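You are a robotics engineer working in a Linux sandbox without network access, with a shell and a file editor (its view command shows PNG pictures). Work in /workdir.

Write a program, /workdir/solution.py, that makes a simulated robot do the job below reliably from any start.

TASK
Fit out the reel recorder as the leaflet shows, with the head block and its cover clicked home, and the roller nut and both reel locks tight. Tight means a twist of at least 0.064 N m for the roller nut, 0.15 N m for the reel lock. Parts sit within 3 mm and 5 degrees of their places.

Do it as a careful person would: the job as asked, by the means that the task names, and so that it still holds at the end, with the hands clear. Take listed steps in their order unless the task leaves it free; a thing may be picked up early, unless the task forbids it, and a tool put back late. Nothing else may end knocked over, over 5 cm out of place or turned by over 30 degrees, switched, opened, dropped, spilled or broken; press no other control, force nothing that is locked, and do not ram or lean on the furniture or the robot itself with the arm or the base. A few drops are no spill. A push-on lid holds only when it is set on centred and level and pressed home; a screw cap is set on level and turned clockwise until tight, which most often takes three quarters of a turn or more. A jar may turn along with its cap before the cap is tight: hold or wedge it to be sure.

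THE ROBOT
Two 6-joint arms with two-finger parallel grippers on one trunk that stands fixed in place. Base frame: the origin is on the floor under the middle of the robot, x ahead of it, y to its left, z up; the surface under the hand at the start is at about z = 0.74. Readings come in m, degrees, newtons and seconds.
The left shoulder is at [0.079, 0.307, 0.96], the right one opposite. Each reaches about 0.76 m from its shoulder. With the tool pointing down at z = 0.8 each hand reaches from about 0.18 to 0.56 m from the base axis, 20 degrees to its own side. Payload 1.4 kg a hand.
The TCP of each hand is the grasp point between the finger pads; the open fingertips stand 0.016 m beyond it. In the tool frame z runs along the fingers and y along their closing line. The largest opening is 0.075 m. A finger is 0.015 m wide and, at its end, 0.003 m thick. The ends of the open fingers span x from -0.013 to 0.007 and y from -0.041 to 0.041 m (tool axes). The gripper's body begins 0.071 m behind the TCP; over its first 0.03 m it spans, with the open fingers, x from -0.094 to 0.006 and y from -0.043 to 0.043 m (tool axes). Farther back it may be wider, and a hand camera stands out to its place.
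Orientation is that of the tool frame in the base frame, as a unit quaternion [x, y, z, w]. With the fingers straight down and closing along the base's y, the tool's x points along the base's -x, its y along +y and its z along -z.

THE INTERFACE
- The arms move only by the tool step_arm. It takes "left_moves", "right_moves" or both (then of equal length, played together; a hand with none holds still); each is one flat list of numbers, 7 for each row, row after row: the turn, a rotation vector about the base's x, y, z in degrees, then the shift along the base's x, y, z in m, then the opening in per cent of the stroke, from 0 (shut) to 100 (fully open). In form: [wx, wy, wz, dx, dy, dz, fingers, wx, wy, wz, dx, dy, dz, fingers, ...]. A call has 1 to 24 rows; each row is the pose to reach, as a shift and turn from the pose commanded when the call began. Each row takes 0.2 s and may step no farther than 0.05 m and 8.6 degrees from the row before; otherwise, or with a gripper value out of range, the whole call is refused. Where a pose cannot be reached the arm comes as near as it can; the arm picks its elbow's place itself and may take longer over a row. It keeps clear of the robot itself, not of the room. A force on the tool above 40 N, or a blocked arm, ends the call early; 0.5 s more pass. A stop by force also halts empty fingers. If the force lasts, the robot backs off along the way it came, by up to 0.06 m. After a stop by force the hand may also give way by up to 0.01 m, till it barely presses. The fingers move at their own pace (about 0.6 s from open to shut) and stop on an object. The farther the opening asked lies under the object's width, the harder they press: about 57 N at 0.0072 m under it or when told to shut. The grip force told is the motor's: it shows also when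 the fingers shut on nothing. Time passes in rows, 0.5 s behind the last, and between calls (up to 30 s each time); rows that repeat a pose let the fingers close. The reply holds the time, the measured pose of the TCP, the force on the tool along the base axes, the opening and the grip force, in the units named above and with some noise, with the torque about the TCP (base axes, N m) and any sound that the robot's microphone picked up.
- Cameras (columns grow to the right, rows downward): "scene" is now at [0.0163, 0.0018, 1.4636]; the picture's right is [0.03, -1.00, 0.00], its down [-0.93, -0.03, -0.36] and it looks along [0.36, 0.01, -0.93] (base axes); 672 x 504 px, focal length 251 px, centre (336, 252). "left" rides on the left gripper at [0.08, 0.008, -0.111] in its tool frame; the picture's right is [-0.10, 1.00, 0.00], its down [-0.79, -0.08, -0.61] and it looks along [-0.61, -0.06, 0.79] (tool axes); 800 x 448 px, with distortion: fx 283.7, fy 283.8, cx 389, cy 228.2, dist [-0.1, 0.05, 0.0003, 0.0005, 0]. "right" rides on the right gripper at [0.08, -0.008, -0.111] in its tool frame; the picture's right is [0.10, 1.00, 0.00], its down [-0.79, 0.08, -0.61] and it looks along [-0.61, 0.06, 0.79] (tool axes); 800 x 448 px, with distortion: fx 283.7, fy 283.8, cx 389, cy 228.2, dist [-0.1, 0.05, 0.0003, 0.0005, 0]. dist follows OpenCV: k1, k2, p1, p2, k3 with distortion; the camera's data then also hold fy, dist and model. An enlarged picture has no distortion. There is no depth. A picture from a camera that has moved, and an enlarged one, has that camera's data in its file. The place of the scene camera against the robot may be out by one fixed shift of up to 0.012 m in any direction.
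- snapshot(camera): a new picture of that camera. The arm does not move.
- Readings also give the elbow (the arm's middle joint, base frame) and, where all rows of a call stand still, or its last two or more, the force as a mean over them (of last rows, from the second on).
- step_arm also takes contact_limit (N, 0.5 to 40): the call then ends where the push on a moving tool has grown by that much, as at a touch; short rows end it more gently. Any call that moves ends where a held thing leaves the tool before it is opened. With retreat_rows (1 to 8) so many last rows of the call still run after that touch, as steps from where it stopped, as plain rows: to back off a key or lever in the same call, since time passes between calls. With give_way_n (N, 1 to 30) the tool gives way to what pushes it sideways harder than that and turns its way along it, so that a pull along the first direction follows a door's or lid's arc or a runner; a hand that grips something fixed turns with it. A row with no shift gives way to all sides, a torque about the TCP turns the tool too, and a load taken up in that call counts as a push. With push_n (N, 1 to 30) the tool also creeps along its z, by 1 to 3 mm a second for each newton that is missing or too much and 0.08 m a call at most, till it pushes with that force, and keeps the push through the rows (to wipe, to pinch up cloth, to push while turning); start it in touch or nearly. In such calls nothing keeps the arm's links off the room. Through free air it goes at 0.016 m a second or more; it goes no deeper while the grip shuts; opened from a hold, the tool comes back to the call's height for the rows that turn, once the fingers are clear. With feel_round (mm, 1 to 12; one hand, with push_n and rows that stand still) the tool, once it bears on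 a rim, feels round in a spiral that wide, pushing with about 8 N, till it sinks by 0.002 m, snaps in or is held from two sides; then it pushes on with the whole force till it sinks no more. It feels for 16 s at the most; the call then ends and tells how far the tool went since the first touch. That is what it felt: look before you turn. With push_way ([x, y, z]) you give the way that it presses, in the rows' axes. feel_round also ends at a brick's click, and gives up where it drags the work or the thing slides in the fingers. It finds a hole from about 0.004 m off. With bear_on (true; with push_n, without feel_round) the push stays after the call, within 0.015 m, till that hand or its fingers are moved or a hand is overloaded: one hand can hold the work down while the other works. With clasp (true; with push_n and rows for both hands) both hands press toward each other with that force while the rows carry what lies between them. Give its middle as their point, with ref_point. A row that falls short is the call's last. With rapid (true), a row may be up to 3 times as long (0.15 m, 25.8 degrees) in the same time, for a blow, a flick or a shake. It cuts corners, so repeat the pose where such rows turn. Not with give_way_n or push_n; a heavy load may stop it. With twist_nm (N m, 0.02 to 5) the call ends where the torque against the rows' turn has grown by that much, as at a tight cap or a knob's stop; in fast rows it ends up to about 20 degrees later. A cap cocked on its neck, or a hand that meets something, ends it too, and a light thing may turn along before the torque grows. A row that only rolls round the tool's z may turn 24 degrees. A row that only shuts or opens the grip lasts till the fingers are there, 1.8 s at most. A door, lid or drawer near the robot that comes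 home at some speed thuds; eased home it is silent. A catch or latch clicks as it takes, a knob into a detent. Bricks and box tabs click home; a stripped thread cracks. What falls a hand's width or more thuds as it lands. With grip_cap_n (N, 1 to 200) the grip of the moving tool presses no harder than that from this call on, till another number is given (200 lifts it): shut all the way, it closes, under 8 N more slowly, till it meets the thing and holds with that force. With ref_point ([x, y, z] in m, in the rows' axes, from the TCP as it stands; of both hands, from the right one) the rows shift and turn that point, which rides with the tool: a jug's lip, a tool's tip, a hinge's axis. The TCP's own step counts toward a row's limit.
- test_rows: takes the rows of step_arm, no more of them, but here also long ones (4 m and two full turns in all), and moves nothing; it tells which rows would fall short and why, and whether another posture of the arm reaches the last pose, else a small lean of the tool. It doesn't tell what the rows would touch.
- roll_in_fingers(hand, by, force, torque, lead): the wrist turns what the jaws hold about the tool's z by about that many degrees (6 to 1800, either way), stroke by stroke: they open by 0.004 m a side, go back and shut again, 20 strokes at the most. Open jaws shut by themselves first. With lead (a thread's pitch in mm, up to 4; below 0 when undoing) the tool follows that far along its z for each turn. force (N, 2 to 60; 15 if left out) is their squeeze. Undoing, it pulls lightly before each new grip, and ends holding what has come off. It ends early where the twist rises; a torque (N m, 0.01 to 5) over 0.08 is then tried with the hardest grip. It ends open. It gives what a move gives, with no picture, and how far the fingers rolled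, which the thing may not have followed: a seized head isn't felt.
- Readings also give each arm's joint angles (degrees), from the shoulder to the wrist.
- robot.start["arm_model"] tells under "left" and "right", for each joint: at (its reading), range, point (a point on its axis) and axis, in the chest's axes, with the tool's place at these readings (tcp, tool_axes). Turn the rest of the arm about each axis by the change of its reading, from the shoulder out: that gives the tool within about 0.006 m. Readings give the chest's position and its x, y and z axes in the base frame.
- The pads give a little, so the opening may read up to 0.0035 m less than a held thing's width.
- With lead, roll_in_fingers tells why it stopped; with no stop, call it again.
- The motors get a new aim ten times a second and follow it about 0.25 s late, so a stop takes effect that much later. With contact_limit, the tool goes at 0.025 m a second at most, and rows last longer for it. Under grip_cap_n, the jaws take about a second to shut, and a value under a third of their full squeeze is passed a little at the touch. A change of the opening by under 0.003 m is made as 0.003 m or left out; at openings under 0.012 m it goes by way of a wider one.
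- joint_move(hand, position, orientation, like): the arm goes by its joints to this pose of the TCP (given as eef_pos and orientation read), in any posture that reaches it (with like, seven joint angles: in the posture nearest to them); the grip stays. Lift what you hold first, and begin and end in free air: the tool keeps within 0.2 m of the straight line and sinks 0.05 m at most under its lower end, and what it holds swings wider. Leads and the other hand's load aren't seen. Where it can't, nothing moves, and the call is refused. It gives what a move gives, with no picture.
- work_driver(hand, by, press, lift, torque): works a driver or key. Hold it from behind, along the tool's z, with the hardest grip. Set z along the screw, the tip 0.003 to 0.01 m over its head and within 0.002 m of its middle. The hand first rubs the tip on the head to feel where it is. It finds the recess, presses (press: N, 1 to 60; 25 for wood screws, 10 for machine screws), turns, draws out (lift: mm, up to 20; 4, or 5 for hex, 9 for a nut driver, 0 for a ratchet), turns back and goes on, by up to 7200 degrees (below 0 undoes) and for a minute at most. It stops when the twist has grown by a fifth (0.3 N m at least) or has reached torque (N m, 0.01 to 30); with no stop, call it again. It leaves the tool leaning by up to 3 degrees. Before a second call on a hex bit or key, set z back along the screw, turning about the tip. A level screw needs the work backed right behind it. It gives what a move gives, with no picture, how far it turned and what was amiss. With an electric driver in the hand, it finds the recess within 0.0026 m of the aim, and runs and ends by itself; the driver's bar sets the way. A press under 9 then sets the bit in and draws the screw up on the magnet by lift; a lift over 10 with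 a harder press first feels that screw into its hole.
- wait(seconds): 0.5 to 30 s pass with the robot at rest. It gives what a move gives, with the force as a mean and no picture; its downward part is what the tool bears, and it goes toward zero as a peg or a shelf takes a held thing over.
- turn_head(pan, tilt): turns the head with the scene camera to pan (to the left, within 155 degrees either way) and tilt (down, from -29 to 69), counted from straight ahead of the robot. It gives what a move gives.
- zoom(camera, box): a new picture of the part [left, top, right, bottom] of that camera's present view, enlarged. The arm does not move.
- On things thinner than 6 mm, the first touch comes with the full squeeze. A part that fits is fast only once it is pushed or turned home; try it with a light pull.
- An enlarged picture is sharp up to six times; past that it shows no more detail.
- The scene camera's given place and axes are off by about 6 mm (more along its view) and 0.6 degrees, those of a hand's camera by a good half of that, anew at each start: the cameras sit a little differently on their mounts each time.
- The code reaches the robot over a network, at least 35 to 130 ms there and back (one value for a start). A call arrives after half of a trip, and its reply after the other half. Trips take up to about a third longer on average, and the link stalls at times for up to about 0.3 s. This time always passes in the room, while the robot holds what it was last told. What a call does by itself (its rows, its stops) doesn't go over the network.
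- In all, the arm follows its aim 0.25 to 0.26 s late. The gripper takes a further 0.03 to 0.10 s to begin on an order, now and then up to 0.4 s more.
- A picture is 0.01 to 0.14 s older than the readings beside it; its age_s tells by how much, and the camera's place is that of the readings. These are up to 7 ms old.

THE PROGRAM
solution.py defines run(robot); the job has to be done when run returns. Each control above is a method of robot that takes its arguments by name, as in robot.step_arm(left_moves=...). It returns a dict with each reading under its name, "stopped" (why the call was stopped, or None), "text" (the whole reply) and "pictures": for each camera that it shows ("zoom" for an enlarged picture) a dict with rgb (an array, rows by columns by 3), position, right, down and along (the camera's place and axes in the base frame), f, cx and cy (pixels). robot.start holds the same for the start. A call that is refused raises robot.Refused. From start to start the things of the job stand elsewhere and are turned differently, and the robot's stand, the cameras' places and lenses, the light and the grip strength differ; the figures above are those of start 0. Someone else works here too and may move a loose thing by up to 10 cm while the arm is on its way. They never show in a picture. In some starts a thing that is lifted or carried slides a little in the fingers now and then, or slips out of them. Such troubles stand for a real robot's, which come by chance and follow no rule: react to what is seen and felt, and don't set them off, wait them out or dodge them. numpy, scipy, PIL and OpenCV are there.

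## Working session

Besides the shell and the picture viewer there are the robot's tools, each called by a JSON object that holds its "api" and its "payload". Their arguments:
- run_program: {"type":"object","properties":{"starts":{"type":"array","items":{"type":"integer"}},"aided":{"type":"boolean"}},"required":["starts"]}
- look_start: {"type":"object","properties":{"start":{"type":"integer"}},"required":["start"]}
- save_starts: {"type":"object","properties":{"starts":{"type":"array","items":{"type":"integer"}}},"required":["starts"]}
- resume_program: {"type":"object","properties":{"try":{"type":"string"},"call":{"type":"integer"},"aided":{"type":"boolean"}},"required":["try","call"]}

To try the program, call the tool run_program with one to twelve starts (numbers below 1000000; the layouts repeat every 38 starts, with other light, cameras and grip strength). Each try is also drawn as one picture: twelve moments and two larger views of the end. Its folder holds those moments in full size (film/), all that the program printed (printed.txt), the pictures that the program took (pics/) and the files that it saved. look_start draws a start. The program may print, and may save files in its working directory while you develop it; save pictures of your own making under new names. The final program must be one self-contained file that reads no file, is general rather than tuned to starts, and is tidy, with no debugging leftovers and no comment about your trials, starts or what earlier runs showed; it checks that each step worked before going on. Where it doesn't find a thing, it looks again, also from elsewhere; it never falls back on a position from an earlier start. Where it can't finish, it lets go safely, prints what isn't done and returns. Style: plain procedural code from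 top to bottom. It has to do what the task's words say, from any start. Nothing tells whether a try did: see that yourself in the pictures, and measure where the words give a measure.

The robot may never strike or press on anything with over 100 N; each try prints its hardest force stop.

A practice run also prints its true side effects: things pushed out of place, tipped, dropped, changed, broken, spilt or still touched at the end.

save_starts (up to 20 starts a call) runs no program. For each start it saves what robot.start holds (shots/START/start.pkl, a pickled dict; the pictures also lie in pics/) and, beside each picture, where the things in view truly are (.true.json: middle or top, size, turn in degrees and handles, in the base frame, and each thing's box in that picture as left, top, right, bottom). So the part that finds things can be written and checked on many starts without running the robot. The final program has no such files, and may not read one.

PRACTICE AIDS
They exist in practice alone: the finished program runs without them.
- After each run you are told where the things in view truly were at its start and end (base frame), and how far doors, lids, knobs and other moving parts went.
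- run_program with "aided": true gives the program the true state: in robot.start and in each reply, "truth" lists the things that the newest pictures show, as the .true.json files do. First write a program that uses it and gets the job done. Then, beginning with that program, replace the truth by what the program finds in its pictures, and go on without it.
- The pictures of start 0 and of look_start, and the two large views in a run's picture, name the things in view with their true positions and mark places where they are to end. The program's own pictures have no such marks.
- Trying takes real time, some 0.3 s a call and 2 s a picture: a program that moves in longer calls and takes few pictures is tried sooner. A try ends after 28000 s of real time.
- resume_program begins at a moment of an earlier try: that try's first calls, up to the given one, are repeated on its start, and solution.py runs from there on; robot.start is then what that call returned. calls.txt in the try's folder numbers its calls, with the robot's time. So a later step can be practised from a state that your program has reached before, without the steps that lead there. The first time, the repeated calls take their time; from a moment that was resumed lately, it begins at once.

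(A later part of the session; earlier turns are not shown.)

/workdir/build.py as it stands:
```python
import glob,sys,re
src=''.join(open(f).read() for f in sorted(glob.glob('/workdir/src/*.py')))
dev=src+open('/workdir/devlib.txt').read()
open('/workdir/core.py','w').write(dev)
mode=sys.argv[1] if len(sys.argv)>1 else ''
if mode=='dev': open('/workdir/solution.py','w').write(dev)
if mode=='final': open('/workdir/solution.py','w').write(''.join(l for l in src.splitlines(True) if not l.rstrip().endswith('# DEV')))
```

View /workdir/tmp/m.png

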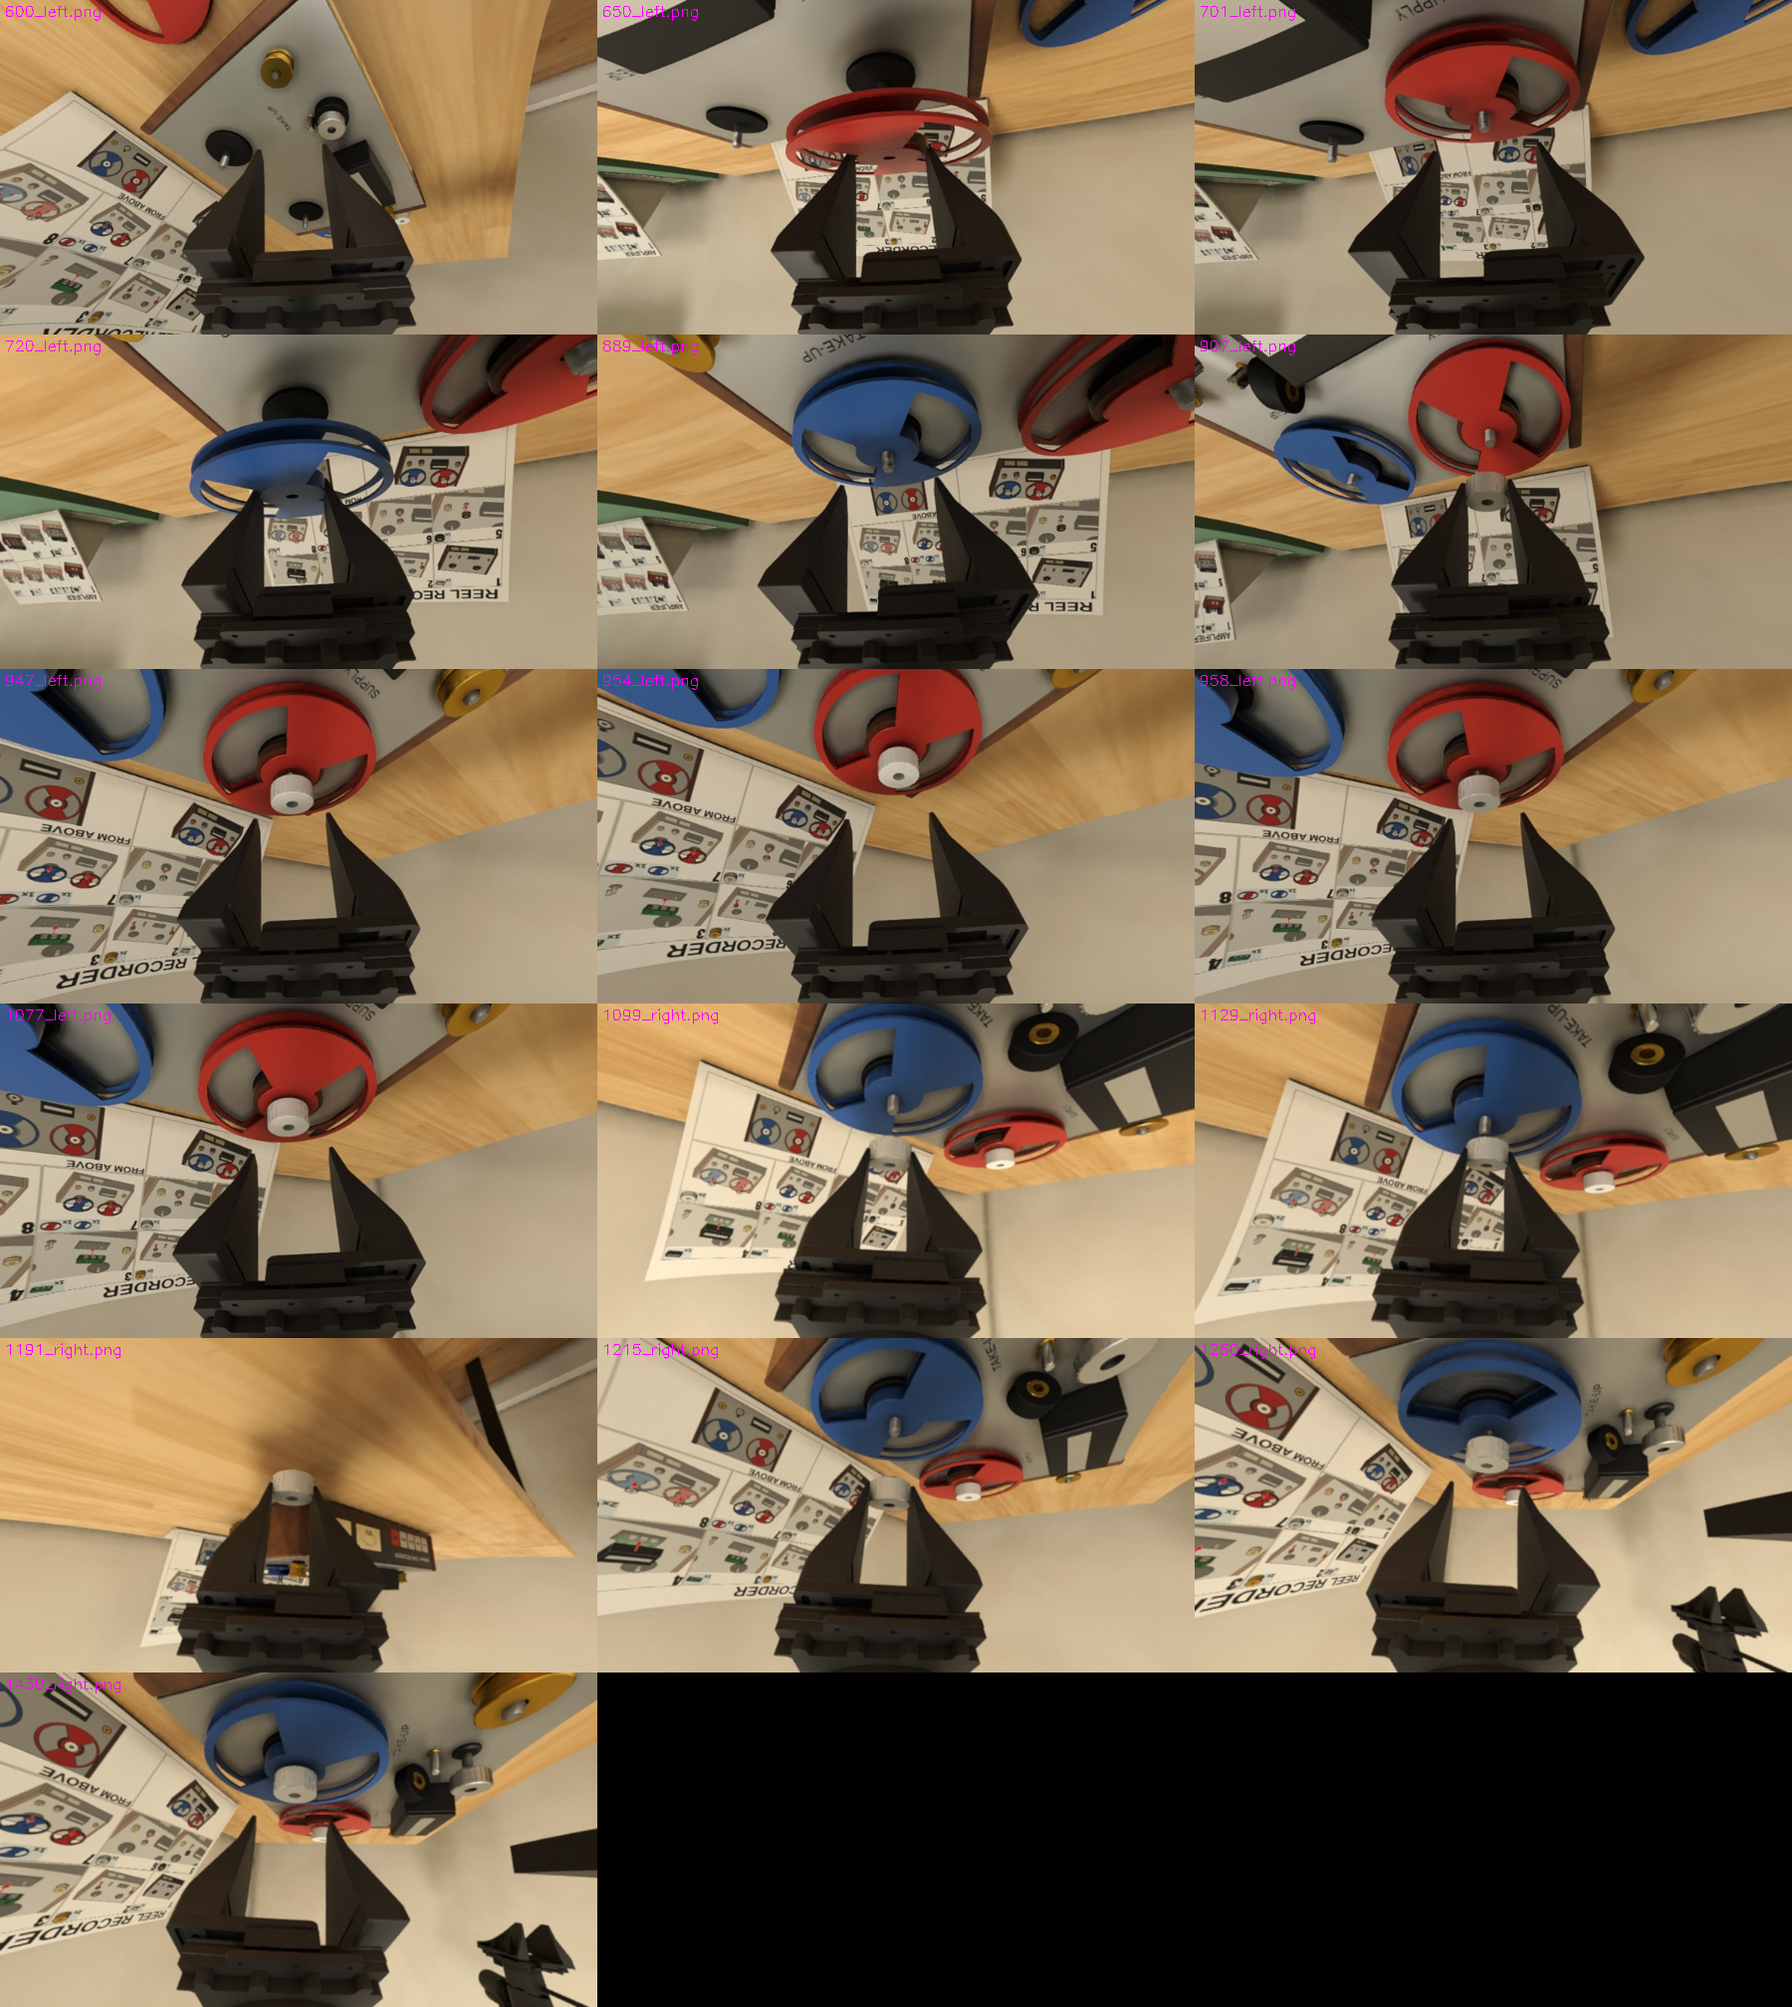

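```bash
cd /workdir && sed -n '1060,1082p;1430,1456p' runs/033_start68/log.txt | cut -c1-230; grep -n "hum\|sound\|thud\|click\|snap \|crack" runs/033_start68/log.txt | grep -v snapshot | cut -c1-200; python3 - <<'E'
import cv2,numpy as np
ims=[cv2.imread(f'runs/033_start68/film/{n}.png') for n in ('07_1029s','08_1271s','09_1569s')]
print(ims[0].shape)
h,w=ims[0].shape[:2]
ims=[cv2.resize(im[int(h*.25):int(h*.65),int(w*.3):int(w*.7)],None,fx=3,fy=3,interpolation=cv2.INTER_CUBIC) for im in ims]
cv2.imwrite('tmp/m.png',np.hstack(ims))
E
```

```text
  lined up 4 roll -4
[636 t1110 l send5] p [577.95 142.17 860.75] lag [ 0.07  1.23 -0.08 -0.1   0.03  0.02] F [-5.1, 2.6, 1.8] op 49.9  
[637 t1111 l send5] p [576.79 142.65 850.17] lag [ 0.05  1.49  1.52  2.57  0.37 -0.1 ] F [2.4, 0.1, 2.7] op 49.9  
  pic 184 (call 638) snapshot {'camera': 'left'}
  deck 0.88 277 [ 1.42 -0.43 -0.65 -0.1   0.54  0.29] [0.1  0.13 0.1  0.12 0.09 0.07]
  pic 185 (call 639) zoom {'camera': 'left', 'box': [135, 0, 633, 278]}
  held 0.84 623 [ 0.15  0.2   0.08 -0.09 -0.09  0.44]
CONTACT red reel [  0.3    1.03 -10.81   1.26  -0.53  -0.04]
[640 t1114 l send7] p [578.37 143.57 835.92] lag [ 0.11  1.61  1.96 -0.77  0.46 -0.03] F [0.6, -0.2, 6.5] op 49.9  
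[641 t1115 l send5] p [577.06 142.28 834.43] lag [-0.01  3.94  2.95  3.29  0.19  0.02] F [-2.8, 0.6, 12.8] op 49.9  
  press 8 [-0.44  0.43 -1.46  0.37  0.06 -0.08] False False
[642 t1117 l send5] p [576.32 142.29 833.4 ] lag [ 0.    6.41  3.67  6.54  0.41 -0.18] F [-2.7, 0.4, 20.0] op 49.9  
  press 14 [-0.45  1.05 -2.46  0.03  0.11 -0.27] False True
[643 t1118 l send5] p [578.99 143.37 836.2 ] lag [-0.18  0.06  0.02  0.42 -0.08  0.01] F [-5.5, 1.8, 0.2] op 49.9  
[645 t1121 l send3] p [579.19 143.8  836.4 ] lag [-0.04  0.    0.01  0.    0.05  0.06] F [-1.8, 0.0, 0.1] op 69.0  
[646 t1122 l send6] p [579.09 143.53 868.72] lag [ 0.03 -1.81 -0.83  0.65 -0.   -0.02] F [-1.8, 1.0, -3.9] op 69.0  
  pic 186 (call 648) snapshot {'camera': 'left'}
  deck 0.94 236 [0.24 1.64 0.3  0.16 0.38 0.55] [0.1  0.14 0.12 0.1  0.08 0.07]
  pic 187 (call 649) zoom {'camera': 'left', 'box': [0, 0, 794, 444]}
FITTED red reel 0.87 384 [-0.31 -0.04  0.12  0.1  -0.02  1.21] True
STEP red reel True call 649 t 1123.5 cpu 167
PLAN blue reel left 36 14.2 False call 649
travel left 0.17 0 0.01 [ 4.91 49.77 64.22 35.21 13.14 18.34]
  settle 3 [ 1.09  0.17  0.43 -0.16 -1.68  0.25]
  pic 241 (call 819) snapshot {'camera': 'left'}
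  deck 0.87 268 [ 1.31 -0.49  2.54 -0.12  0.49  0.31] [0.11 0.13 0.11 0.11 0.11 0.09]
  lined up 4 roll -17
[820 t1333 l send5] p [579.67 -11.79 860.01] lag [ 0.05  1.16  0.27 -0.25  0.03  0.06] F [-4.3, 2.1, 1.0] op 42.3  
[821 t1334 l send5] p [579.04 -11.04 839.81] lag [-0.04  1.07  1.41  2.7   0.43 -0.11] F [-1.6, 1.4, 2.2] op 42.3  
  pic 242 (call 822) snapshot {'camera': 'left'}
  deck 0.79 341 [ 1.04 -1.64  1.73 -0.2   0.45  0.06] [0.09 0.1  0.06 0.07 0.07 0.07]
  pic 243 (call 823) zoom {'camera': 'left', 'box': [141, 1, 610, 264]}
  held 0.77 605 [ 0.68  1.89  0.93 -0.67  0.04  0.98]
CONTACT blue reel [  0.37  -1.59 -21.73   3.13  -1.25   0.06]
[824 t1337 l send7] p [577.47 -11.22 836.83] lag [-0.34 -1.05  1.7  -0.26 -0.38  0.58] F [12.1, -7.2, 1.2] op 42.3  
[825 t1339 l send5] p [576.49 -10.73 833.98] lag [-0.04  4.36  2.97  2.86  1.07 -0.03] F [-3.1, 1.9, 10.1] op 42.3  
  press 8 [ 0.29 -0.06 -2.13  0.2  -0.09 -0.01] False False
[826 t1340 l send5] p [575.29 -10.94 832.47] lag [-0.01  7.08  3.82  5.12  1.7  -0.18] F [0.9, -0.7, 18.7] op 42.3  
  press 14 [ 0.03  1.19 -3.66  0.31 -0.07 -0.28] False True
[827 t1342 l send5] p [578.28 -11.28 836.21] lag [-0.1  -0.04  0.3   0.25  0.05  0.14] F [0.7, -0.2, 1.2] op 42.3  
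[829 t1344 l send3] p [578.67 -10.79 836.4 ] lag [-0.05 -0.    0.02  0.01  0.01  0.08] F [0.8, -0.9, 0.5] op 62.3  
[830 t1346 l send6] p [579.89 -11.13 868.19] lag [-0.05 -2.17 -0.64  0.88 -0.09 -0.08] F [1.5, -1.0, -3.4] op 62.3  
  pic 244 (call 832) snapshot {'camera': 'left'}
  deck 0.91 241 [ 1.34 -0.8   2.9  -0.1   0.41  0.31] [0.12 0.13 0.11 0.11 0.11 0.1 ]
  pic 245 (call 833) zoom {'camera': 'left', 'box': [17, 0, 725, 396]}
FITTED blue reel 0.83 422 [ 0.83  0.08  0.34 -0.33  0.44  0.97] True
STEP blue reel True call 833 t 1347.0 cpu 187
PLAN reel lock left 24 5.3 False call 833
travel left 0.17 0 0.01 [ 6.69 29.37 95.61 33.93  2.23  5.19]
[834 t1354 l send21] p [474.31 348.42 811.92] lag [ 0.26  0.97  0.83 -0.63  0.34  0.46] F [1.2, -0.6, 3.7] op 47.4  
(400, 640, 3)
```

View /workdir/tmp/m.png

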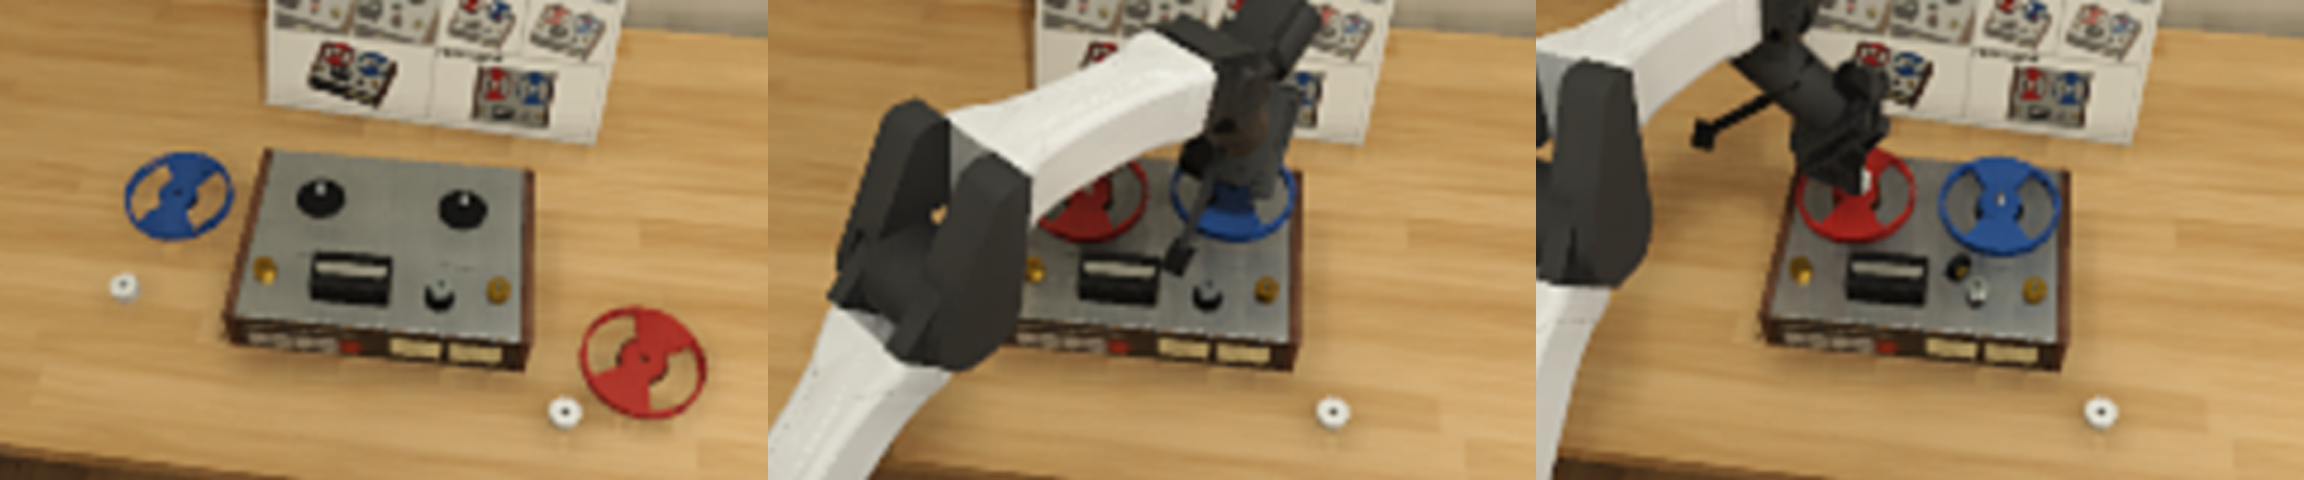

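```bash
cd /workdir && cat src/g_planning.py
```

```text
# ---------------------------------------------------------------- keeping clear of things

def box_points(low, high, spacing):
    """Points on the faces of a box (mm)."""
    ticks = [np.linspace(a, b, max(2, math.ceil((b - a) / spacing) + 1)) for a, b in zip(low, high)]
    points = np.stack(np.meshgrid(*ticks), -1).reshape(-1, 3)
    return points[((points == low) | (points == high)).any(1)] * MM


CAMERA_POINTS = apply(shift(0.087, 0, -0.12) @ turn("y", -37.6 * DEG), box_points((-23, -29, -13), (23, 29, 13), 30))
BODY_POINTS = np.vstack([box_points((-96, -46, -120), (8, 46, -69), 35), box_points((-84, -40, -280), (-4, 40, -160), 80), CAMERA_POINTS])
SIGHT_POINTS = np.array([(28, 0, -39), (44, 0, -61), (60, 0, -83)]) * MM


def finger_points(opening):
    levels = np.array(FINGER[::-1], float)
    points = []
    for z in (15, 7, -1, -10, -20, -32, -50, -68):
        front, back, thick = (np.interp(z, levels[:, 0], levels[:, column]) for column in (1, 2, 3))
        for x, out in ((front, 0), (back, 0), ((front + back) / 2, 0), (front, thick), (back, thick)):
            points += [(x, side * (opening / MM / 2 + out), z) for side in (-1, 1)]
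    return np.array(points) * MM


def obstacle(pose, half_x, half_y, height, rounded=False):
    return inv(pose @ shift(0, 0, height / 2)), np.array([half_x, half_y, height / 2]), rounded


def recorder_box(job):
    return obstacle(job.recorder @ shift(0, -0.002, -DECK_HEIGHT), 0.156, 0.118, DECK_HEIGHT)


def obstacles(job, but=None):
    if job.recorder is None or job.leaflet is None:
        return []
    found = [obstacle(shift(0.04, 0, job.table), 0.12, 0.44, 0.139),  # the plate that the arms stand on
             recorder_box(job),
             obstacle(job.leaflet @ turn("x", -LEAFLET_LEAN) @ shift(0, 0.014, -0.01), 0.216, 0.02, 0.325),
             obstacle(job.leaflet @ shift(0, 0.1, 0), 0.214, 0.1, 0.01)]
    found += [obstacle(job.recorder @ shift(x * MM, y * MM, 0), radius * MM, radius * MM, top * MM, True) for x, y, radius, top in POSTS]
    for part in job.parts:
        pose, spare = (job.recorder @ part.seat, 0.0) if part.seated else (part.pose, 0.004)
        if part is not but and pose is not None:
            found.append(obstacle(pose, *part.kind.half + spare, part.kind.height, part.kind.round))
    return found


def clearance(points, things):
    """The least distance from each set of points to any obstacle, up to 0.03 m."""
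    least = np.full(points.shape[:-2], 0.03)
    low, high = points.min(-2), points.max(-2)
    for into, half, rounded in things:
        middle = -into[:3, 3] @ into[:3, :3]
        near = norm(np.clip(middle, low, high) - middle, axis=-1) < norm(half) + 0.03
        local = np.abs(apply(into, points[near]))
        if rounded:
            local[..., 0], local[..., 1] = np.hypot(local[..., 0], local[..., 1]), 0
        over = local - half
        distance = norm(np.maximum(over, 0), axis=-1) + np.minimum(over.max(-1), 0)
        least[near] = np.minimum(least[near], distance.min(-1, initial=0.03))
    return least


def carried(poses, points):
    return points @ np.swapaxes(poses[..., :3, :3], -1, -2) + poses[..., None, :3, 3]


def joint_room(arm, angles):
    """How far each set of angles is from the nearest limit or from a straight elbow."""
    room = np.minimum(angles - arm.limits[0], arm.limits[1] - angles).min(-1)
    return np.minimum(room, np.minimum(angles[..., 2], (angles + arm.offsets)[..., 2]) - LEAST_BEND)


def own_room(arm, angles, opening):
    """How far the hand is from where the robot would stop it: at the plate, or at its own upper arm."""
    frames, tips, body = joint_frames(arm, angles), opening / MM / 2 + 14.5, max(46, opening / MM / 2 + 23.5)
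    points = carried(frames[-1], np.vstack([box_points((-94, -body, -120), (1, body, -60), 45), box_points((60, -14, -131), (92, 14, -125), 40),
                                            box_points((-20, -tips, -30), (7, tips, 16), 60)]))
    over = np.abs(points - [0, 0, 0.7]) - [0.163, 0.437, 0.178]
    local = carried(inv(frames[1]), points)
    local[..., 2] -= np.clip(local[..., 2], 0, arm.lengths[1])
    return np.minimum(norm(np.maximum(over, 0), axis=-1) + np.minimum(over.max(-1), 0), norm(local, axis=-1) - 0.049).min(-1)


def avoid(job, arm, tool):
    """Makes later plans shy away from a tool pose that did not work."""
    job.poor_views.append((tool @ arm.mount)[:3, 3])


def pose_costs(job, arm, poses, opening, things, rise):
    """How awkward it is to bring the tool down to each of these poses from so much higher."""
    angles, raised = angles_for(arm, poses), angles_for(arm, shift(0, 0, rise) @ poses)
    room = np.minimum(joint_room(arm, angles), joint_room(arm, raised))
    costs = np.where(room > 3 * DEG, 3 * np.exp(-room / (10 * DEG)) + 0.3 * angles[..., 5] ** 2 + 2 * angles[..., 4] ** 2, np.inf)
    costs += 8 * np.exp(-(angles[..., 2] - 13 * DEG) / (10 * DEG))
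    fine = np.isfinite(costs)
    room = np.minimum(own_room(arm, angles[fine], opening), own_room(arm, raised[fine] * 1.5 - angles[fine] * 0.5, opening))
    costs[fine] += np.where(room > 0.004, 8 * np.exp(-(room - 0.008) / 0.008), np.inf)
    fine = np.isfinite(costs)
    body = np.concatenate([carried(poses[fine], BODY_POINTS), carried(poses[fine], SIGHT_POINTS) + [0, 0, 0.025]], 1)
    body_room = np.minimum(clearance(body, things), body[..., 2].min(-1, initial=9) - job.table) - 0.002
    room = np.minimum(clearance(carried(poses[fine], finger_points(opening)), things) + 0.004, body_room / 2 + 0.002)
    costs[fine] += np.where(room > 0.004, 8 * np.exp(-(room - 0.004) / 0.003), 30 + (0.004 - room) * 3000)
    eyes = (poses @ arm.mount)[..., :3, 3]
    sight = np.linspace(poses[fine][:, :3, 3] - [0, 0, 0.015], eyes[fine] + [0, 0, 0.02], 12, axis=1)[:, 2:]
    costs[fine] += HIDDEN_COST * (clearance(sight, [recorder_box(job)]) < 0.002)
    for eye in job.poor_views:
        costs += 5 * np.exp(-(norm(eyes - eye, axis=-1) / 0.05) ** 2)
    return costs


# ---------------------------------------------------------------- choosing how to hold a part

def hold_pose(kind, heading_angle, pitch, skew, opening):
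    """The tool in a part's frame: the closing line level but for a skew, the finger tips just above the part's foot."""
    tool = turn("z", heading_angle - math.pi / 2) @ turn("x", skew) @ turn("y", math.pi - pitch)
    tips = apply(tool, [(x * MM, y, z * MM) for z, front, back, _ in FINGER[:2] for x in (front, back) for y in (-opening / 2, opening / 2)])
    pinch = apply(tool, [-1.5 * MM, 0, 9 * MM])
    return shift(-pinch[0], -pinch[1], kind.low - tips[:, 2].min()) @ tool


def holds_of(kind, skews=(0,)):
    holds = []
    turns = (0, math.pi) if kind.period > math.pi else (0,)
    sways = (0, -15 * DEG, 15 * DEG) if kind.half[0] > 0.05 else (0,)
    for (angle, width), extra, sway, pitch, skew in itertools.product(kind.grips, turns, sways, np.arange(-24, 49, 6) * DEG, skews):
        opening = min(STROKE, width + (0.013 if skew else 0.018))
        holds.append(SimpleNamespace(tool=hold_pose(kind, angle + extra + sway, pitch, skew, opening), width=width, opening=opening,
                                     pitch=pitch, slack=(1.5 if kind.period else 8) * DEG,
                                     skew=skew,  # DEV
                                     cost=5 * abs(pitch) + 4 * pitch ** 2 + abs(sway) + 10 * width + 35 * abs(skew)))
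    return holds


def look_alikes(pose, period):
    return pose @ axis_turns(2, np.arange(0, 2 * math.pi - 0.01, period or 15 * DEG))


def hold_costs(job, part, holds, poses, rise):
    """Costs by arm, hold and part pose."""
    things = obstacles(job, part)
    return np.array([[pose_costs(job, arm, poses @ hold.tool, hold.opening, things, rise) for hold in holds] for arm in job.arms])


def seat_options(job, part):
    """The poses in which a part may go onto its seat, and a cost for those that differ from the leaflet's."""
    poses = look_alikes(job.recorder @ part.seat, 0 if part.kind.round else part.kind.period)
    period = part.kind.period or 1e-9
    return poses, np.array([4.0 * (abs(wrap(heading(inv(poses[0]) @ pose), period)) > 0.01) for pose in poses])


def part_room(job, part, places, turned=False):
    """How far the part, as it lies or else turned any way, would be from other things at each of these places on the table."""
    half = part.kind.half / MM
    points = np.vstack([circle(0, 0, share * (half[0] if part.kind.round else norm(half)), 8, 16) for share in (0.1, 0.55, 1)]) * MM
    if not turned and not part.kind.round:
        points = box_points((*-half, 8), (*half, 9), 15) @ part.pose[:3, :3].T
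    return clearance(places[..., None, :] + points, obstacles(job, part))


def free_spots(job, part, spacing, turned):
    """Clear places on the table, amid the things that stood on it at the start."""
    ticks = np.arange(-0.6, 0.61, spacing)
    spots = np.stack(np.meshgrid(ticks, ticks, [0.0]), -1).reshape(-1, 3) + [*job.recorder[:2, 3], job.table]
    spots = spots[(spots[:, :2] @ job.ground[:, :2].T + job.ground[:, 2]).max(1) < 0.02]
    return spots[part_room(job, part, spots, turned) > 0.014]


def hook_places(part, way, gaps):
    """Where the finger tips begin and end a drag, from the part's middle: in a reel's window, or else so far behind the part."""
    kind = part.kind
    if kind.reel:
        aside = wrap(math.atan2(way[1], way[0]) - heading(part.pose), math.pi)
        return apply(turn("z", np.clip(aside, -30 * DEG, 30 * DEG) - aside), 0.042 * way), 0.054 * way
    rear = kind.half[0] if kind.round else 0.002 + (kind.half / (np.abs(way @ part.pose[:3, :2]) + 1e-9)).min()
    return -(rear + gaps) * way, (0.012 - rear - gaps) * way


def drag_tools(arm, part, stop, styles):
    """The tool's poses, by step and style, for drawing a part to a stop with the shut fingers as a hook.

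    The fingers turn a flat side to the part and lean outward as far as the reach demands.  A style is
    a further lean outward, a lean to the side, a further roll, and how far behind the part the tips go.
    """
    run = np.r_[stop[:2, 3] - part.pose[:2, 3], 0]
    way = run / norm(run)
    first, last = hook_places(part, way, styles[:, 3:])
    shares = np.linspace(0, 1, int(norm(run) / 0.02) + 2)[:, None, None]
    places = part.pose[:3, 3] + first + shares * (run + last - first)
    out = (places - arm.base)[..., :2]
    leans = np.arcsin(np.clip((norm(out, axis=-1) - 0.52) / 0.26, 0, 0.88)) + styles[:, 0]
    poses = axis_turns(2, np.arctan2(out[..., 1], out[..., 0])) @ axis_turns(1, math.pi - leans) @ axis_turns(0, styles[:, 1])
    local = way @ poses[0, :, :3, :3]
    poses = poses @ axis_turns(2, np.arctan2(-local[:, 0], local[:, 1]) + styles[:, 2]) @ shift(0.002, 0, -0.016)
    slopes = np.tan(np.clip(np.arcsin(-poses[..., :3, 2] @ way) + 10 * DEG, 0.01, 1.4))
    poses[..., :3, 3] += places
    poses[..., 2, 3] += np.maximum(0.003, part.kind.height - (styles[:, 3] - 0.002) / slopes)
    return poses


def plan_drag(job, part, holds, seating, best):
    """The best way to drag a part to where it can be taken, if there is one that beats the best plan so far."""
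    things, start = obstacles(job, part), part.pose[:3, 3]
    spots = free_spots(job, part, 0.025, False)
    spots = spots[np.abs(norm(spots - start, axis=1) - 0.16) < 0.12]
    spots = spots[part_room(job, part, np.linspace(start, spots, 16)[3:]).min(0, initial=1) > 0.008]
    stops = np.array([upright(*spot, heading(part.pose)) for spot in spots]).reshape(-1, 4, 4)
    later = np.array([(hold_costs(job, part, holds, look_alikes(stop, part.kind.period), 0.03).min(2) + seating).min() for stop in stops])
    far = np.min([norm((spots - arm.base)[:, :2], axis=1) for arm in job.arms], 0)
    costs = DRAG_COST + 20 * norm(spots - start, axis=1) + np.minimum(later, 2 * DRAG_COST + 100 * np.abs(far - 0.38))
    styles = np.array(list(itertools.product((0, 4, 8, 14), (-14, -7, 0, 7, 14), (-12, 0, 12, 168, 180, 192), (11, 7)))) * [DEG, DEG, DEG, MM]
    own = 2 * norm(styles[:, :2], axis=1) + 6 * np.abs(np.sin(styles[:, 2])) + 2 * (styles[:, 3] < 0.01)
    for arm, index in itertools.product(job.arms, np.argsort(costs)[:25]):
        if costs[index] < best.cost:
            totals = costs[index] + own + pose_costs(job, arm, drag_tools(arm, part, stops[index], styles), 0.0, things, 0.02).max(0) / 2
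            if totals.min() < best.cost:
                best = SimpleNamespace(arm=arm, hold=None, style=styles[totals.argmin()], stop=stops[index], cost=totals.min())
    return best


def seat_cost(hold):
    """A steeply pitched hand neither sees nor presses a part well."""
    return hold.cost + 20 * max(0.0, hold.pitch - 24 * DEG)


def plan_relay(job, part, holds, seating, best):
    """The best way to stand a part elsewhere on the table, to take it anew there, if that beats the best plan so far."""
    firsts = holds if part.kind.period else holds_of(part.kind, np.arange(-20, 21, 5) * DEG)
    lying = look_alikes(part.pose, part.kind.period)
    taking = hold_costs(job, part, firsts, lying, 0.03)
    costs = taking.min(2) + np.array([hold.cost for hold in firsts]) / 2 + RELAY_COST
    choices = [np.unravel_index(index, costs.shape) for index in np.argsort(costs, None)[:12]]
    choices = [choice for choice in choices if costs[choice] + seating.min() < best.cost]
    things, alike = obstacles(job, part), round(part.kind.period / (30 * DEG)) or 1
    for spot in sorted(free_spots(job, part, 0.04, True), key=lambda spot: norm(spot[:2] - [0.33, 0]))[:50 * bool(choices)]:
        turned = look_alikes(shift(*spot), 30 * DEG)
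        there = hold_costs(job, part, holds, turned, 0.03)
        onward = (there.reshape(*there.shape[:2], -1, alike).min(2) + seating[..., None]).min((0, 1))
        for side, number in choices:
            arm, hold = job.arms[side], firsts[number]
            totals = pose_costs(job, arm, turned @ hold.tool, hold.opening, things, 0.03) + np.resize(onward, len(turned))
            totals += costs[side, number] + norm(spot[:2] - part.pose[:2, 3])
            if totals.min() < best.cost:
                best = SimpleNamespace(arm=arm, hold=hold, pose=lying[taking[side, number].argmin()], stop=turned[totals.argmin()], cost=totals.min())
    return best


def plan_move(job, part):
    """Chooses arm and hold; and a stop on the table where no hold reaches both part and seat well."""
    holds, lying = holds_of(part.kind), look_alikes(part.pose, part.kind.period)
    seats, unlike = seat_options(job, part)
    taking = hold_costs(job, part, holds, lying, 0.03)
    seating = (hold_costs(job, part, holds, seats, 0.035) + unlike).min(2) + [seat_cost(hold) for hold in holds]
    total = taking.min(2) + seating
    side, number = np.unravel_index(total.argmin(), total.shape)
    plan = SimpleNamespace(arm=job.arms[side], hold=holds[number], pose=lying[taking[side, number].argmin()], stop=None, cost=total.min())
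    if plan.cost > RELAY_COST + seating.min():
        plan = plan_relay(job, part, holds, seating, plan)
    if plan.cost > DRAG_COST + seating.min():
        plan = plan_drag(job, part, holds, seating, plan)
    return plan


def plan_press(job, part):
    """Chooses the arm and hold whose joints give way least when they press on a part at its seat."""
    holds, poses = holds_of(part.kind), look_alikes(job.recorder @ part.seat, part.kind.period)
    costs = hold_costs(job, part, holds, poses, 0.035)
    for side, number, index in np.argwhere(np.isfinite(costs)):
        arm, hold = job.arms[side], holds[number]
        wound = bearing(arm, angles_for(arm, poses[index] @ hold.tool), [0, 0, -30])
        costs[side, number, index] += hold.cost + np.abs(wound) @ [0, 80, 20, 20, 20, 0]
    side, number, index = np.unravel_index(costs.argmin(), costs.shape)
    return SimpleNamespace(arm=job.arms[side], hold=holds[number], turned=inv(poses[0]) @ poses[index], cost=costs.min())


def plan_strokes(job, part):
    """Chooses arm, hold and the first and last heading for the longest strokes round a threaded post."""
    holds, headings = holds_of(part.kind), np.arange(0, 360, 5) * DEG
    poses = job.recorder @ part.seat @ axis_turns(2, headings)
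    best = None
    for arm, by_hold in zip(job.arms, hold_costs(job, part, holds, poses, 0.015)):
        for hold, costs in zip(holds, by_hold):
            rolls = angles_for(arm, poses @ hold.tool)[:, 5]
            for first in np.flatnonzero(np.isfinite(costs)):
                run = (first - np.arange(41)) % len(poses)
                smooth = np.r_[True, np.abs(np.diff(rolls[run])) < 20 * DEG].cumprod()
                spans = np.arange(41) * 5 * DEG
                total = np.maximum.accumulate(costs[run]) + hold.cost + 25 / (spans + 0.01) + 1e3 * (1 - smooth)
                if best is None or total.min() < best.cost:
                    best = SimpleNamespace(arm=arm, hold=hold, first=headings[first], span=spans[total.argmin()], cost=total.min())
    return best


# ---------------------------------------------------------------- travelling

def way_up(arm, pose, height, inward):
    """Angles that lead from a pose up to a height, and then toward the arm's own foot, but not too near it."""
    out = np.r_[pose[:2, 3] - arm.base[:2], 0]
    across = out * (max(norm(out) - inward, 0.26) / norm(out) - 1)
    top = np.array([0, 0, max(0.0, height - pose[2, 3])])
    shares = ((0.25, 0), (0.5, 0.3), (0.75, 0.7), (1, 1), (1, 1)) if across @ out > 0 else ((0.25, 0), (0.5, 0), (0.75, 0), (1, 0), (1, 1))
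    return within_reach(arm, np.array([shift(*top * up + across * on * (height > 0)) @ pose for up, on in shares]), 2 * LEAST_BEND)


def find_way(job, arm, goal):
    """Angles that lead up, across and down to a pose: the first way that is clear, or else the clearest."""
    things, here, end = obstacles(job, arm.held), tool_pose(arm), within_reach(arm, goal, LEAST_BEND)
    opening = arm.opening if arm.held else arm.fingers / 100 * STROKE
    points = np.vstack([BODY_POINTS, finger_points(opening)])
    if arm.held:
        points = np.vstack([points, apply(arm.holding, box_points((*-arm.held.kind.half / MM, 0), (*arm.held.kind.half / MM, 5), 25))])
    best = None
    for height, inward in ((0, 0), (0.17, 0), (0.2, 0), (0.19, 0.06), (0.23, 0.12), (0.28, 0.18)):
        up, down = (way_up(arm, pose, height and job.table + height, inward) for pose in (here, goal))
        path = np.vstack([up, np.linspace(up[-1], down[-1], 24), down[::-1], end])
        cloud = carried(tool_pose(arm, path), points)
        room = np.minimum(clearance(cloud, things), cloud[..., 2].min(1) - job.table)
        margin = room[5:-5].min() - min(0.025, room[0], room[-1]) if height == 0 else room[3:-4].min() - 0.02
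        margin = min(margin, own_room(arm, path[5:-5], opening).min() - 0.012)
        if best is None or margin > best[0]:
            best = margin, path
        if margin > -0.002:
            break
    note("travel", arm.hand, height, inward, round(best[0], 3), end / DEG)  # DEV
    return best[1]


def travel(job, arm, goal):
    """Takes the hand to a pose; where it is stopped, it draws off and tries once more, unless it has lost its part."""
    for attempt in range(2):
        take_bearings(job, arm)
        if attempt:
            rest(job)
            if arm.held and not has_part(arm):
                break
            follow(job, arm, way_up(arm, tool_pose(arm), tool_pose(arm)[2, 3] + 0.04, 0.0))
            take_bearings(job, arm)
        if follow(job, arm, find_way(job, arm, goal), hold=2):
            return True
    return False


def park(job, arm):
    side = 1 if arm.hand == "left" else -1
    goal = shift(*arm.base[:2], job.table + 0.25) @ turn("z", side * 75 * DEG) @ shift(0.22, 0, 0) @ turn("y", math.pi)
    if norm(gap(tool_pose(arm), goal)[:3]) > 0.04:
        travel(job, arm, goal)


def make_room(job, arm):
    for other in job.arms:
        if other is not arm:
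            park(job, other)
```

```bash
cd /workdir && python3 build.py && cat dev.py | head -80; cat tmp/plans.py | head -50; sed -n '815,836p' runs/033_start68/calls.txt | cut -c1-200; sed -n 1456,1475p runs/033_start68/log.txt | cut -c1-200
```

```text
import sys,glob,json,pickle,time
sys.path.insert(0,'/workdir')
from core import *
np.set_printoptions(precision=2,suppress=True,linewidth=200)
def rundir(run):
    a=str(run).split('_'); return sorted(glob.glob(f'/workdir/runs/{int(a[0]):03d}_start'+(a[1] if len(a)>1 else '*')))[0]
def loadf(f):
    c=json.load(open(f[:-4]+'.json')); c['rgb']=cv2.imread(f)[:,:,::-1].copy(); v=prepare(c); v.raw=c['rgb']; v.file=f; return v
def load(run,n): return loadf(glob.glob(f'{rundir(run)}/pics/{n:03d}_*.png')[0])
def draw(view,shape,pose,blockers=(),im=None,col=(255,0,0),sp=3):
    im=np.clip(view.rgb,0,255).astype('u1') if im is None else im
    e=outline(view,shape,pose,blockers,sp)
    for u,n in zip(e.spots,e.normals): cv2.circle(im,(int(u[0]*16),int(u[1]*16)),10,col,-1,cv2.LINE_AA,4)
    return im
def sheet(ims,cols=2,out='/workdir/tmp/m.png',w=None):
    if w: ims=[cv2.resize(i,(w,int(i.shape[0]*w/i.shape[1])),interpolation=cv2.INTER_AREA) for i in ims]
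    h=max(i.shape[0] for i in ims); W=max(i.shape[1] for i in ims); S=np.zeros((h*((len(ims)+cols-1)//cols),W*cols,3),'u1')
    for j,i in enumerate(ims): S[(j//cols)*h:(j//cols)*h+i.shape[0],(j%cols)*W:(j%cols)*W+i.shape[1]]=i
    cv2.imwrite(out,S[:,:,::-1])
def tw(M):
    t=to_twist(M); return np.r_[t[:3]*1000,t[3:]/DEG]
def readpose(r,h): return frame(Rotation.from_quat(r[h+'_orientation']).as_matrix(),r[h+'_eef_pos'])
def picmap(run):
    d=rundir(run); files=[f for f in sorted(glob.glob(d+'/pics/*.png'),key=lambda f:int(f.split('/')[-1].split('_')[0])) if '/000_' not in f]
    calls=[int(l.split()[0]) for l in open(d+'/calls.txt') if l.split()[-1] in('snapshot','zoom')]
    return dict(zip(calls[::-1],files[::-1]))
def loadc(run,c): return loadf(picmap(run)[c])
import sys; sys.path.insert(0,'/workdir')
import importlib,pickle,numpy as np
M=importlib.import_module(sys.argv[1]); M.note=lambda *a: None
from types import SimpleNamespace
J={**pickle.load(open('tmp/jobs0.pkl','rb')),**pickle.load(open('tmp/jobs1.pkl','rb'))}
st=pickle.load(open('shots/0/start.pkl','rb'))
def make(L):
    job=M.set_up(SimpleNamespace(start=st)); job.recorder,job.leaflet,P=J[L]
    for p,q in zip(job.parts,P): p.pose=q
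    job.ground=M.ConvexHull(np.vstack([q[:2,3] for q in P if q is not None]+[M.recorder_body(job)[0].points[:,:2]])).equations
    return job
if __name__=='__main__':
  for L in (eval(sys.argv[2]) if len(sys.argv)>2 else sorted(J)):
    job=make(L); row=[]
    for p in job.parts:
        if p.pose is None: row.append('?'); continue
        M.choose_twin(job,p); s=p.name[:1]+':'
        for k in range(4):
            pl=M.plan_move(job,p)
            s+='%s%s%s/%.0f '%(pl.arm.hand[0],'D' if pl.hold is None else '%d'%round(pl.hold.pitch/M.DEG),'R' if pl.hold and pl.stop is not None else '',pl.cost)
            if pl.stop is None: break
            p.pose=pl.stop
        p.seated=True; row.append(s)
    print(L,'|'.join(row),flush=True)
815 1325.7 s snapshot
816 1327.6 s step_arm
817 1329.2 s step_arm
818 1330.7 s step_arm
819 1330.8 s snapshot
820 1332.7 s step_arm
821 1334.4 s step_arm
822 1334.4 s snapshot
823 1335.0 s zoom
824 1337.2 s step_arm
825 1338.8 s step_arm
826 1340.4 s step_arm
827 1341.9 s step_arm
828 1343.0 s wait
829 1344.2 s step_arm
830 1345.9 s step_arm
831 1347.0 s wait
832 1347.0 s snapshot
833 1347.4 s zoom
834 1353.5 s step_arm
835 1354.5 s wait
836 1354.6 s snapshot
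[834 t1354 l send21] p [474.31 348.42 811.92] lag [ 0.26  0.97  0.83 -0.63  0.34  0.46] F [1.2, -0.6, 3.7] op 47.4  
  pic 246 (call 836) snapshot {'camera': 'left'}
  pic 247 (call 837) zoom {'camera': 'left', 'box': [192, 17, 573, 231]}
  lying reel lock [np.float64(0.91)] 197 match 0.96 [ 0.2  -0.95  0.5   0.37 -0.39 -0.  ] z 0.7405
[838 t1356 l send5] p [473.9  347.14 779.39] lag [-0.08  0.97  0.53 -0.46 -0.63 -0.54] F [1.5, 0.3, 2.4] op 47.4  
  settle 0 [ 0.19  1.77  1.17  0.04 -0.07  0.22]
  pic 248 (call 840) snapshot {'camera': 'left'}
  pic 249 (call 841) zoom {'camera': 'left', 'box': [288, 118, 493, 233]}
  lying reel lock [np.float64(0.81)] 388 match 0.27 [-1.38  0.12 -0.48  0.66 -0.66 -0.  ] z 0.74
[842 t1360 l send6] p [473.36 348.63 760.51] lag [ 0.14  0.84  0.96 -1.09 -0.61 -0.6 ] F [0.4, 0.4, 3.4] op 47.4  
  settle 0 [ 0.75 -1.14  1.1   0.04 -0.42 -0.11]
[843 t1362 l send6] p [473.96 348.14 760.65] lag [ 0.04  0.01 -0.03  0.17 -0.12 -0.08] F [-0.2, -0.1, 0.1] op 29.2 {'grip_cap_n': 30} 
[843 t1362 l gripped0] p [473.96 348.14 760.65] lag [ 0.04  0.01 -0.03  0.17 -0.12 -0.08] F [-0.2, -0.1, 0.1] op 29.2  
[844 t1363 l send5] p [473.45 347.74 783.79] lag [ 0.07 -1.55 -1.22  1.12  0.05 -0.03] F [-0.9, 0.2, -4.3] op 29.2  
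  pic 250 (call 846) snapshot {'camera': 'left'}
  pic 251 (call 847) zoom {'camera': 'left', 'box': [290, 150, 487, 260]}
  held 0.7 288 [ 0.16  0.69 -0.3   0.14 -0.35  0.  ]
travel left 0.17 0 0.01 [-17.36  52.61  37.11  68.91  -1.48  -4.  ]
[848 t1368 l send15] p [577.11 139.65 895.21] lag [ 0.05 -0.43  0.23 -0.78 -0.75 -0.67] F [8.1, -2.6, 1.9] op 29.2  
  pic 252 (call 850) snapshot {'camera': 'left'}
```

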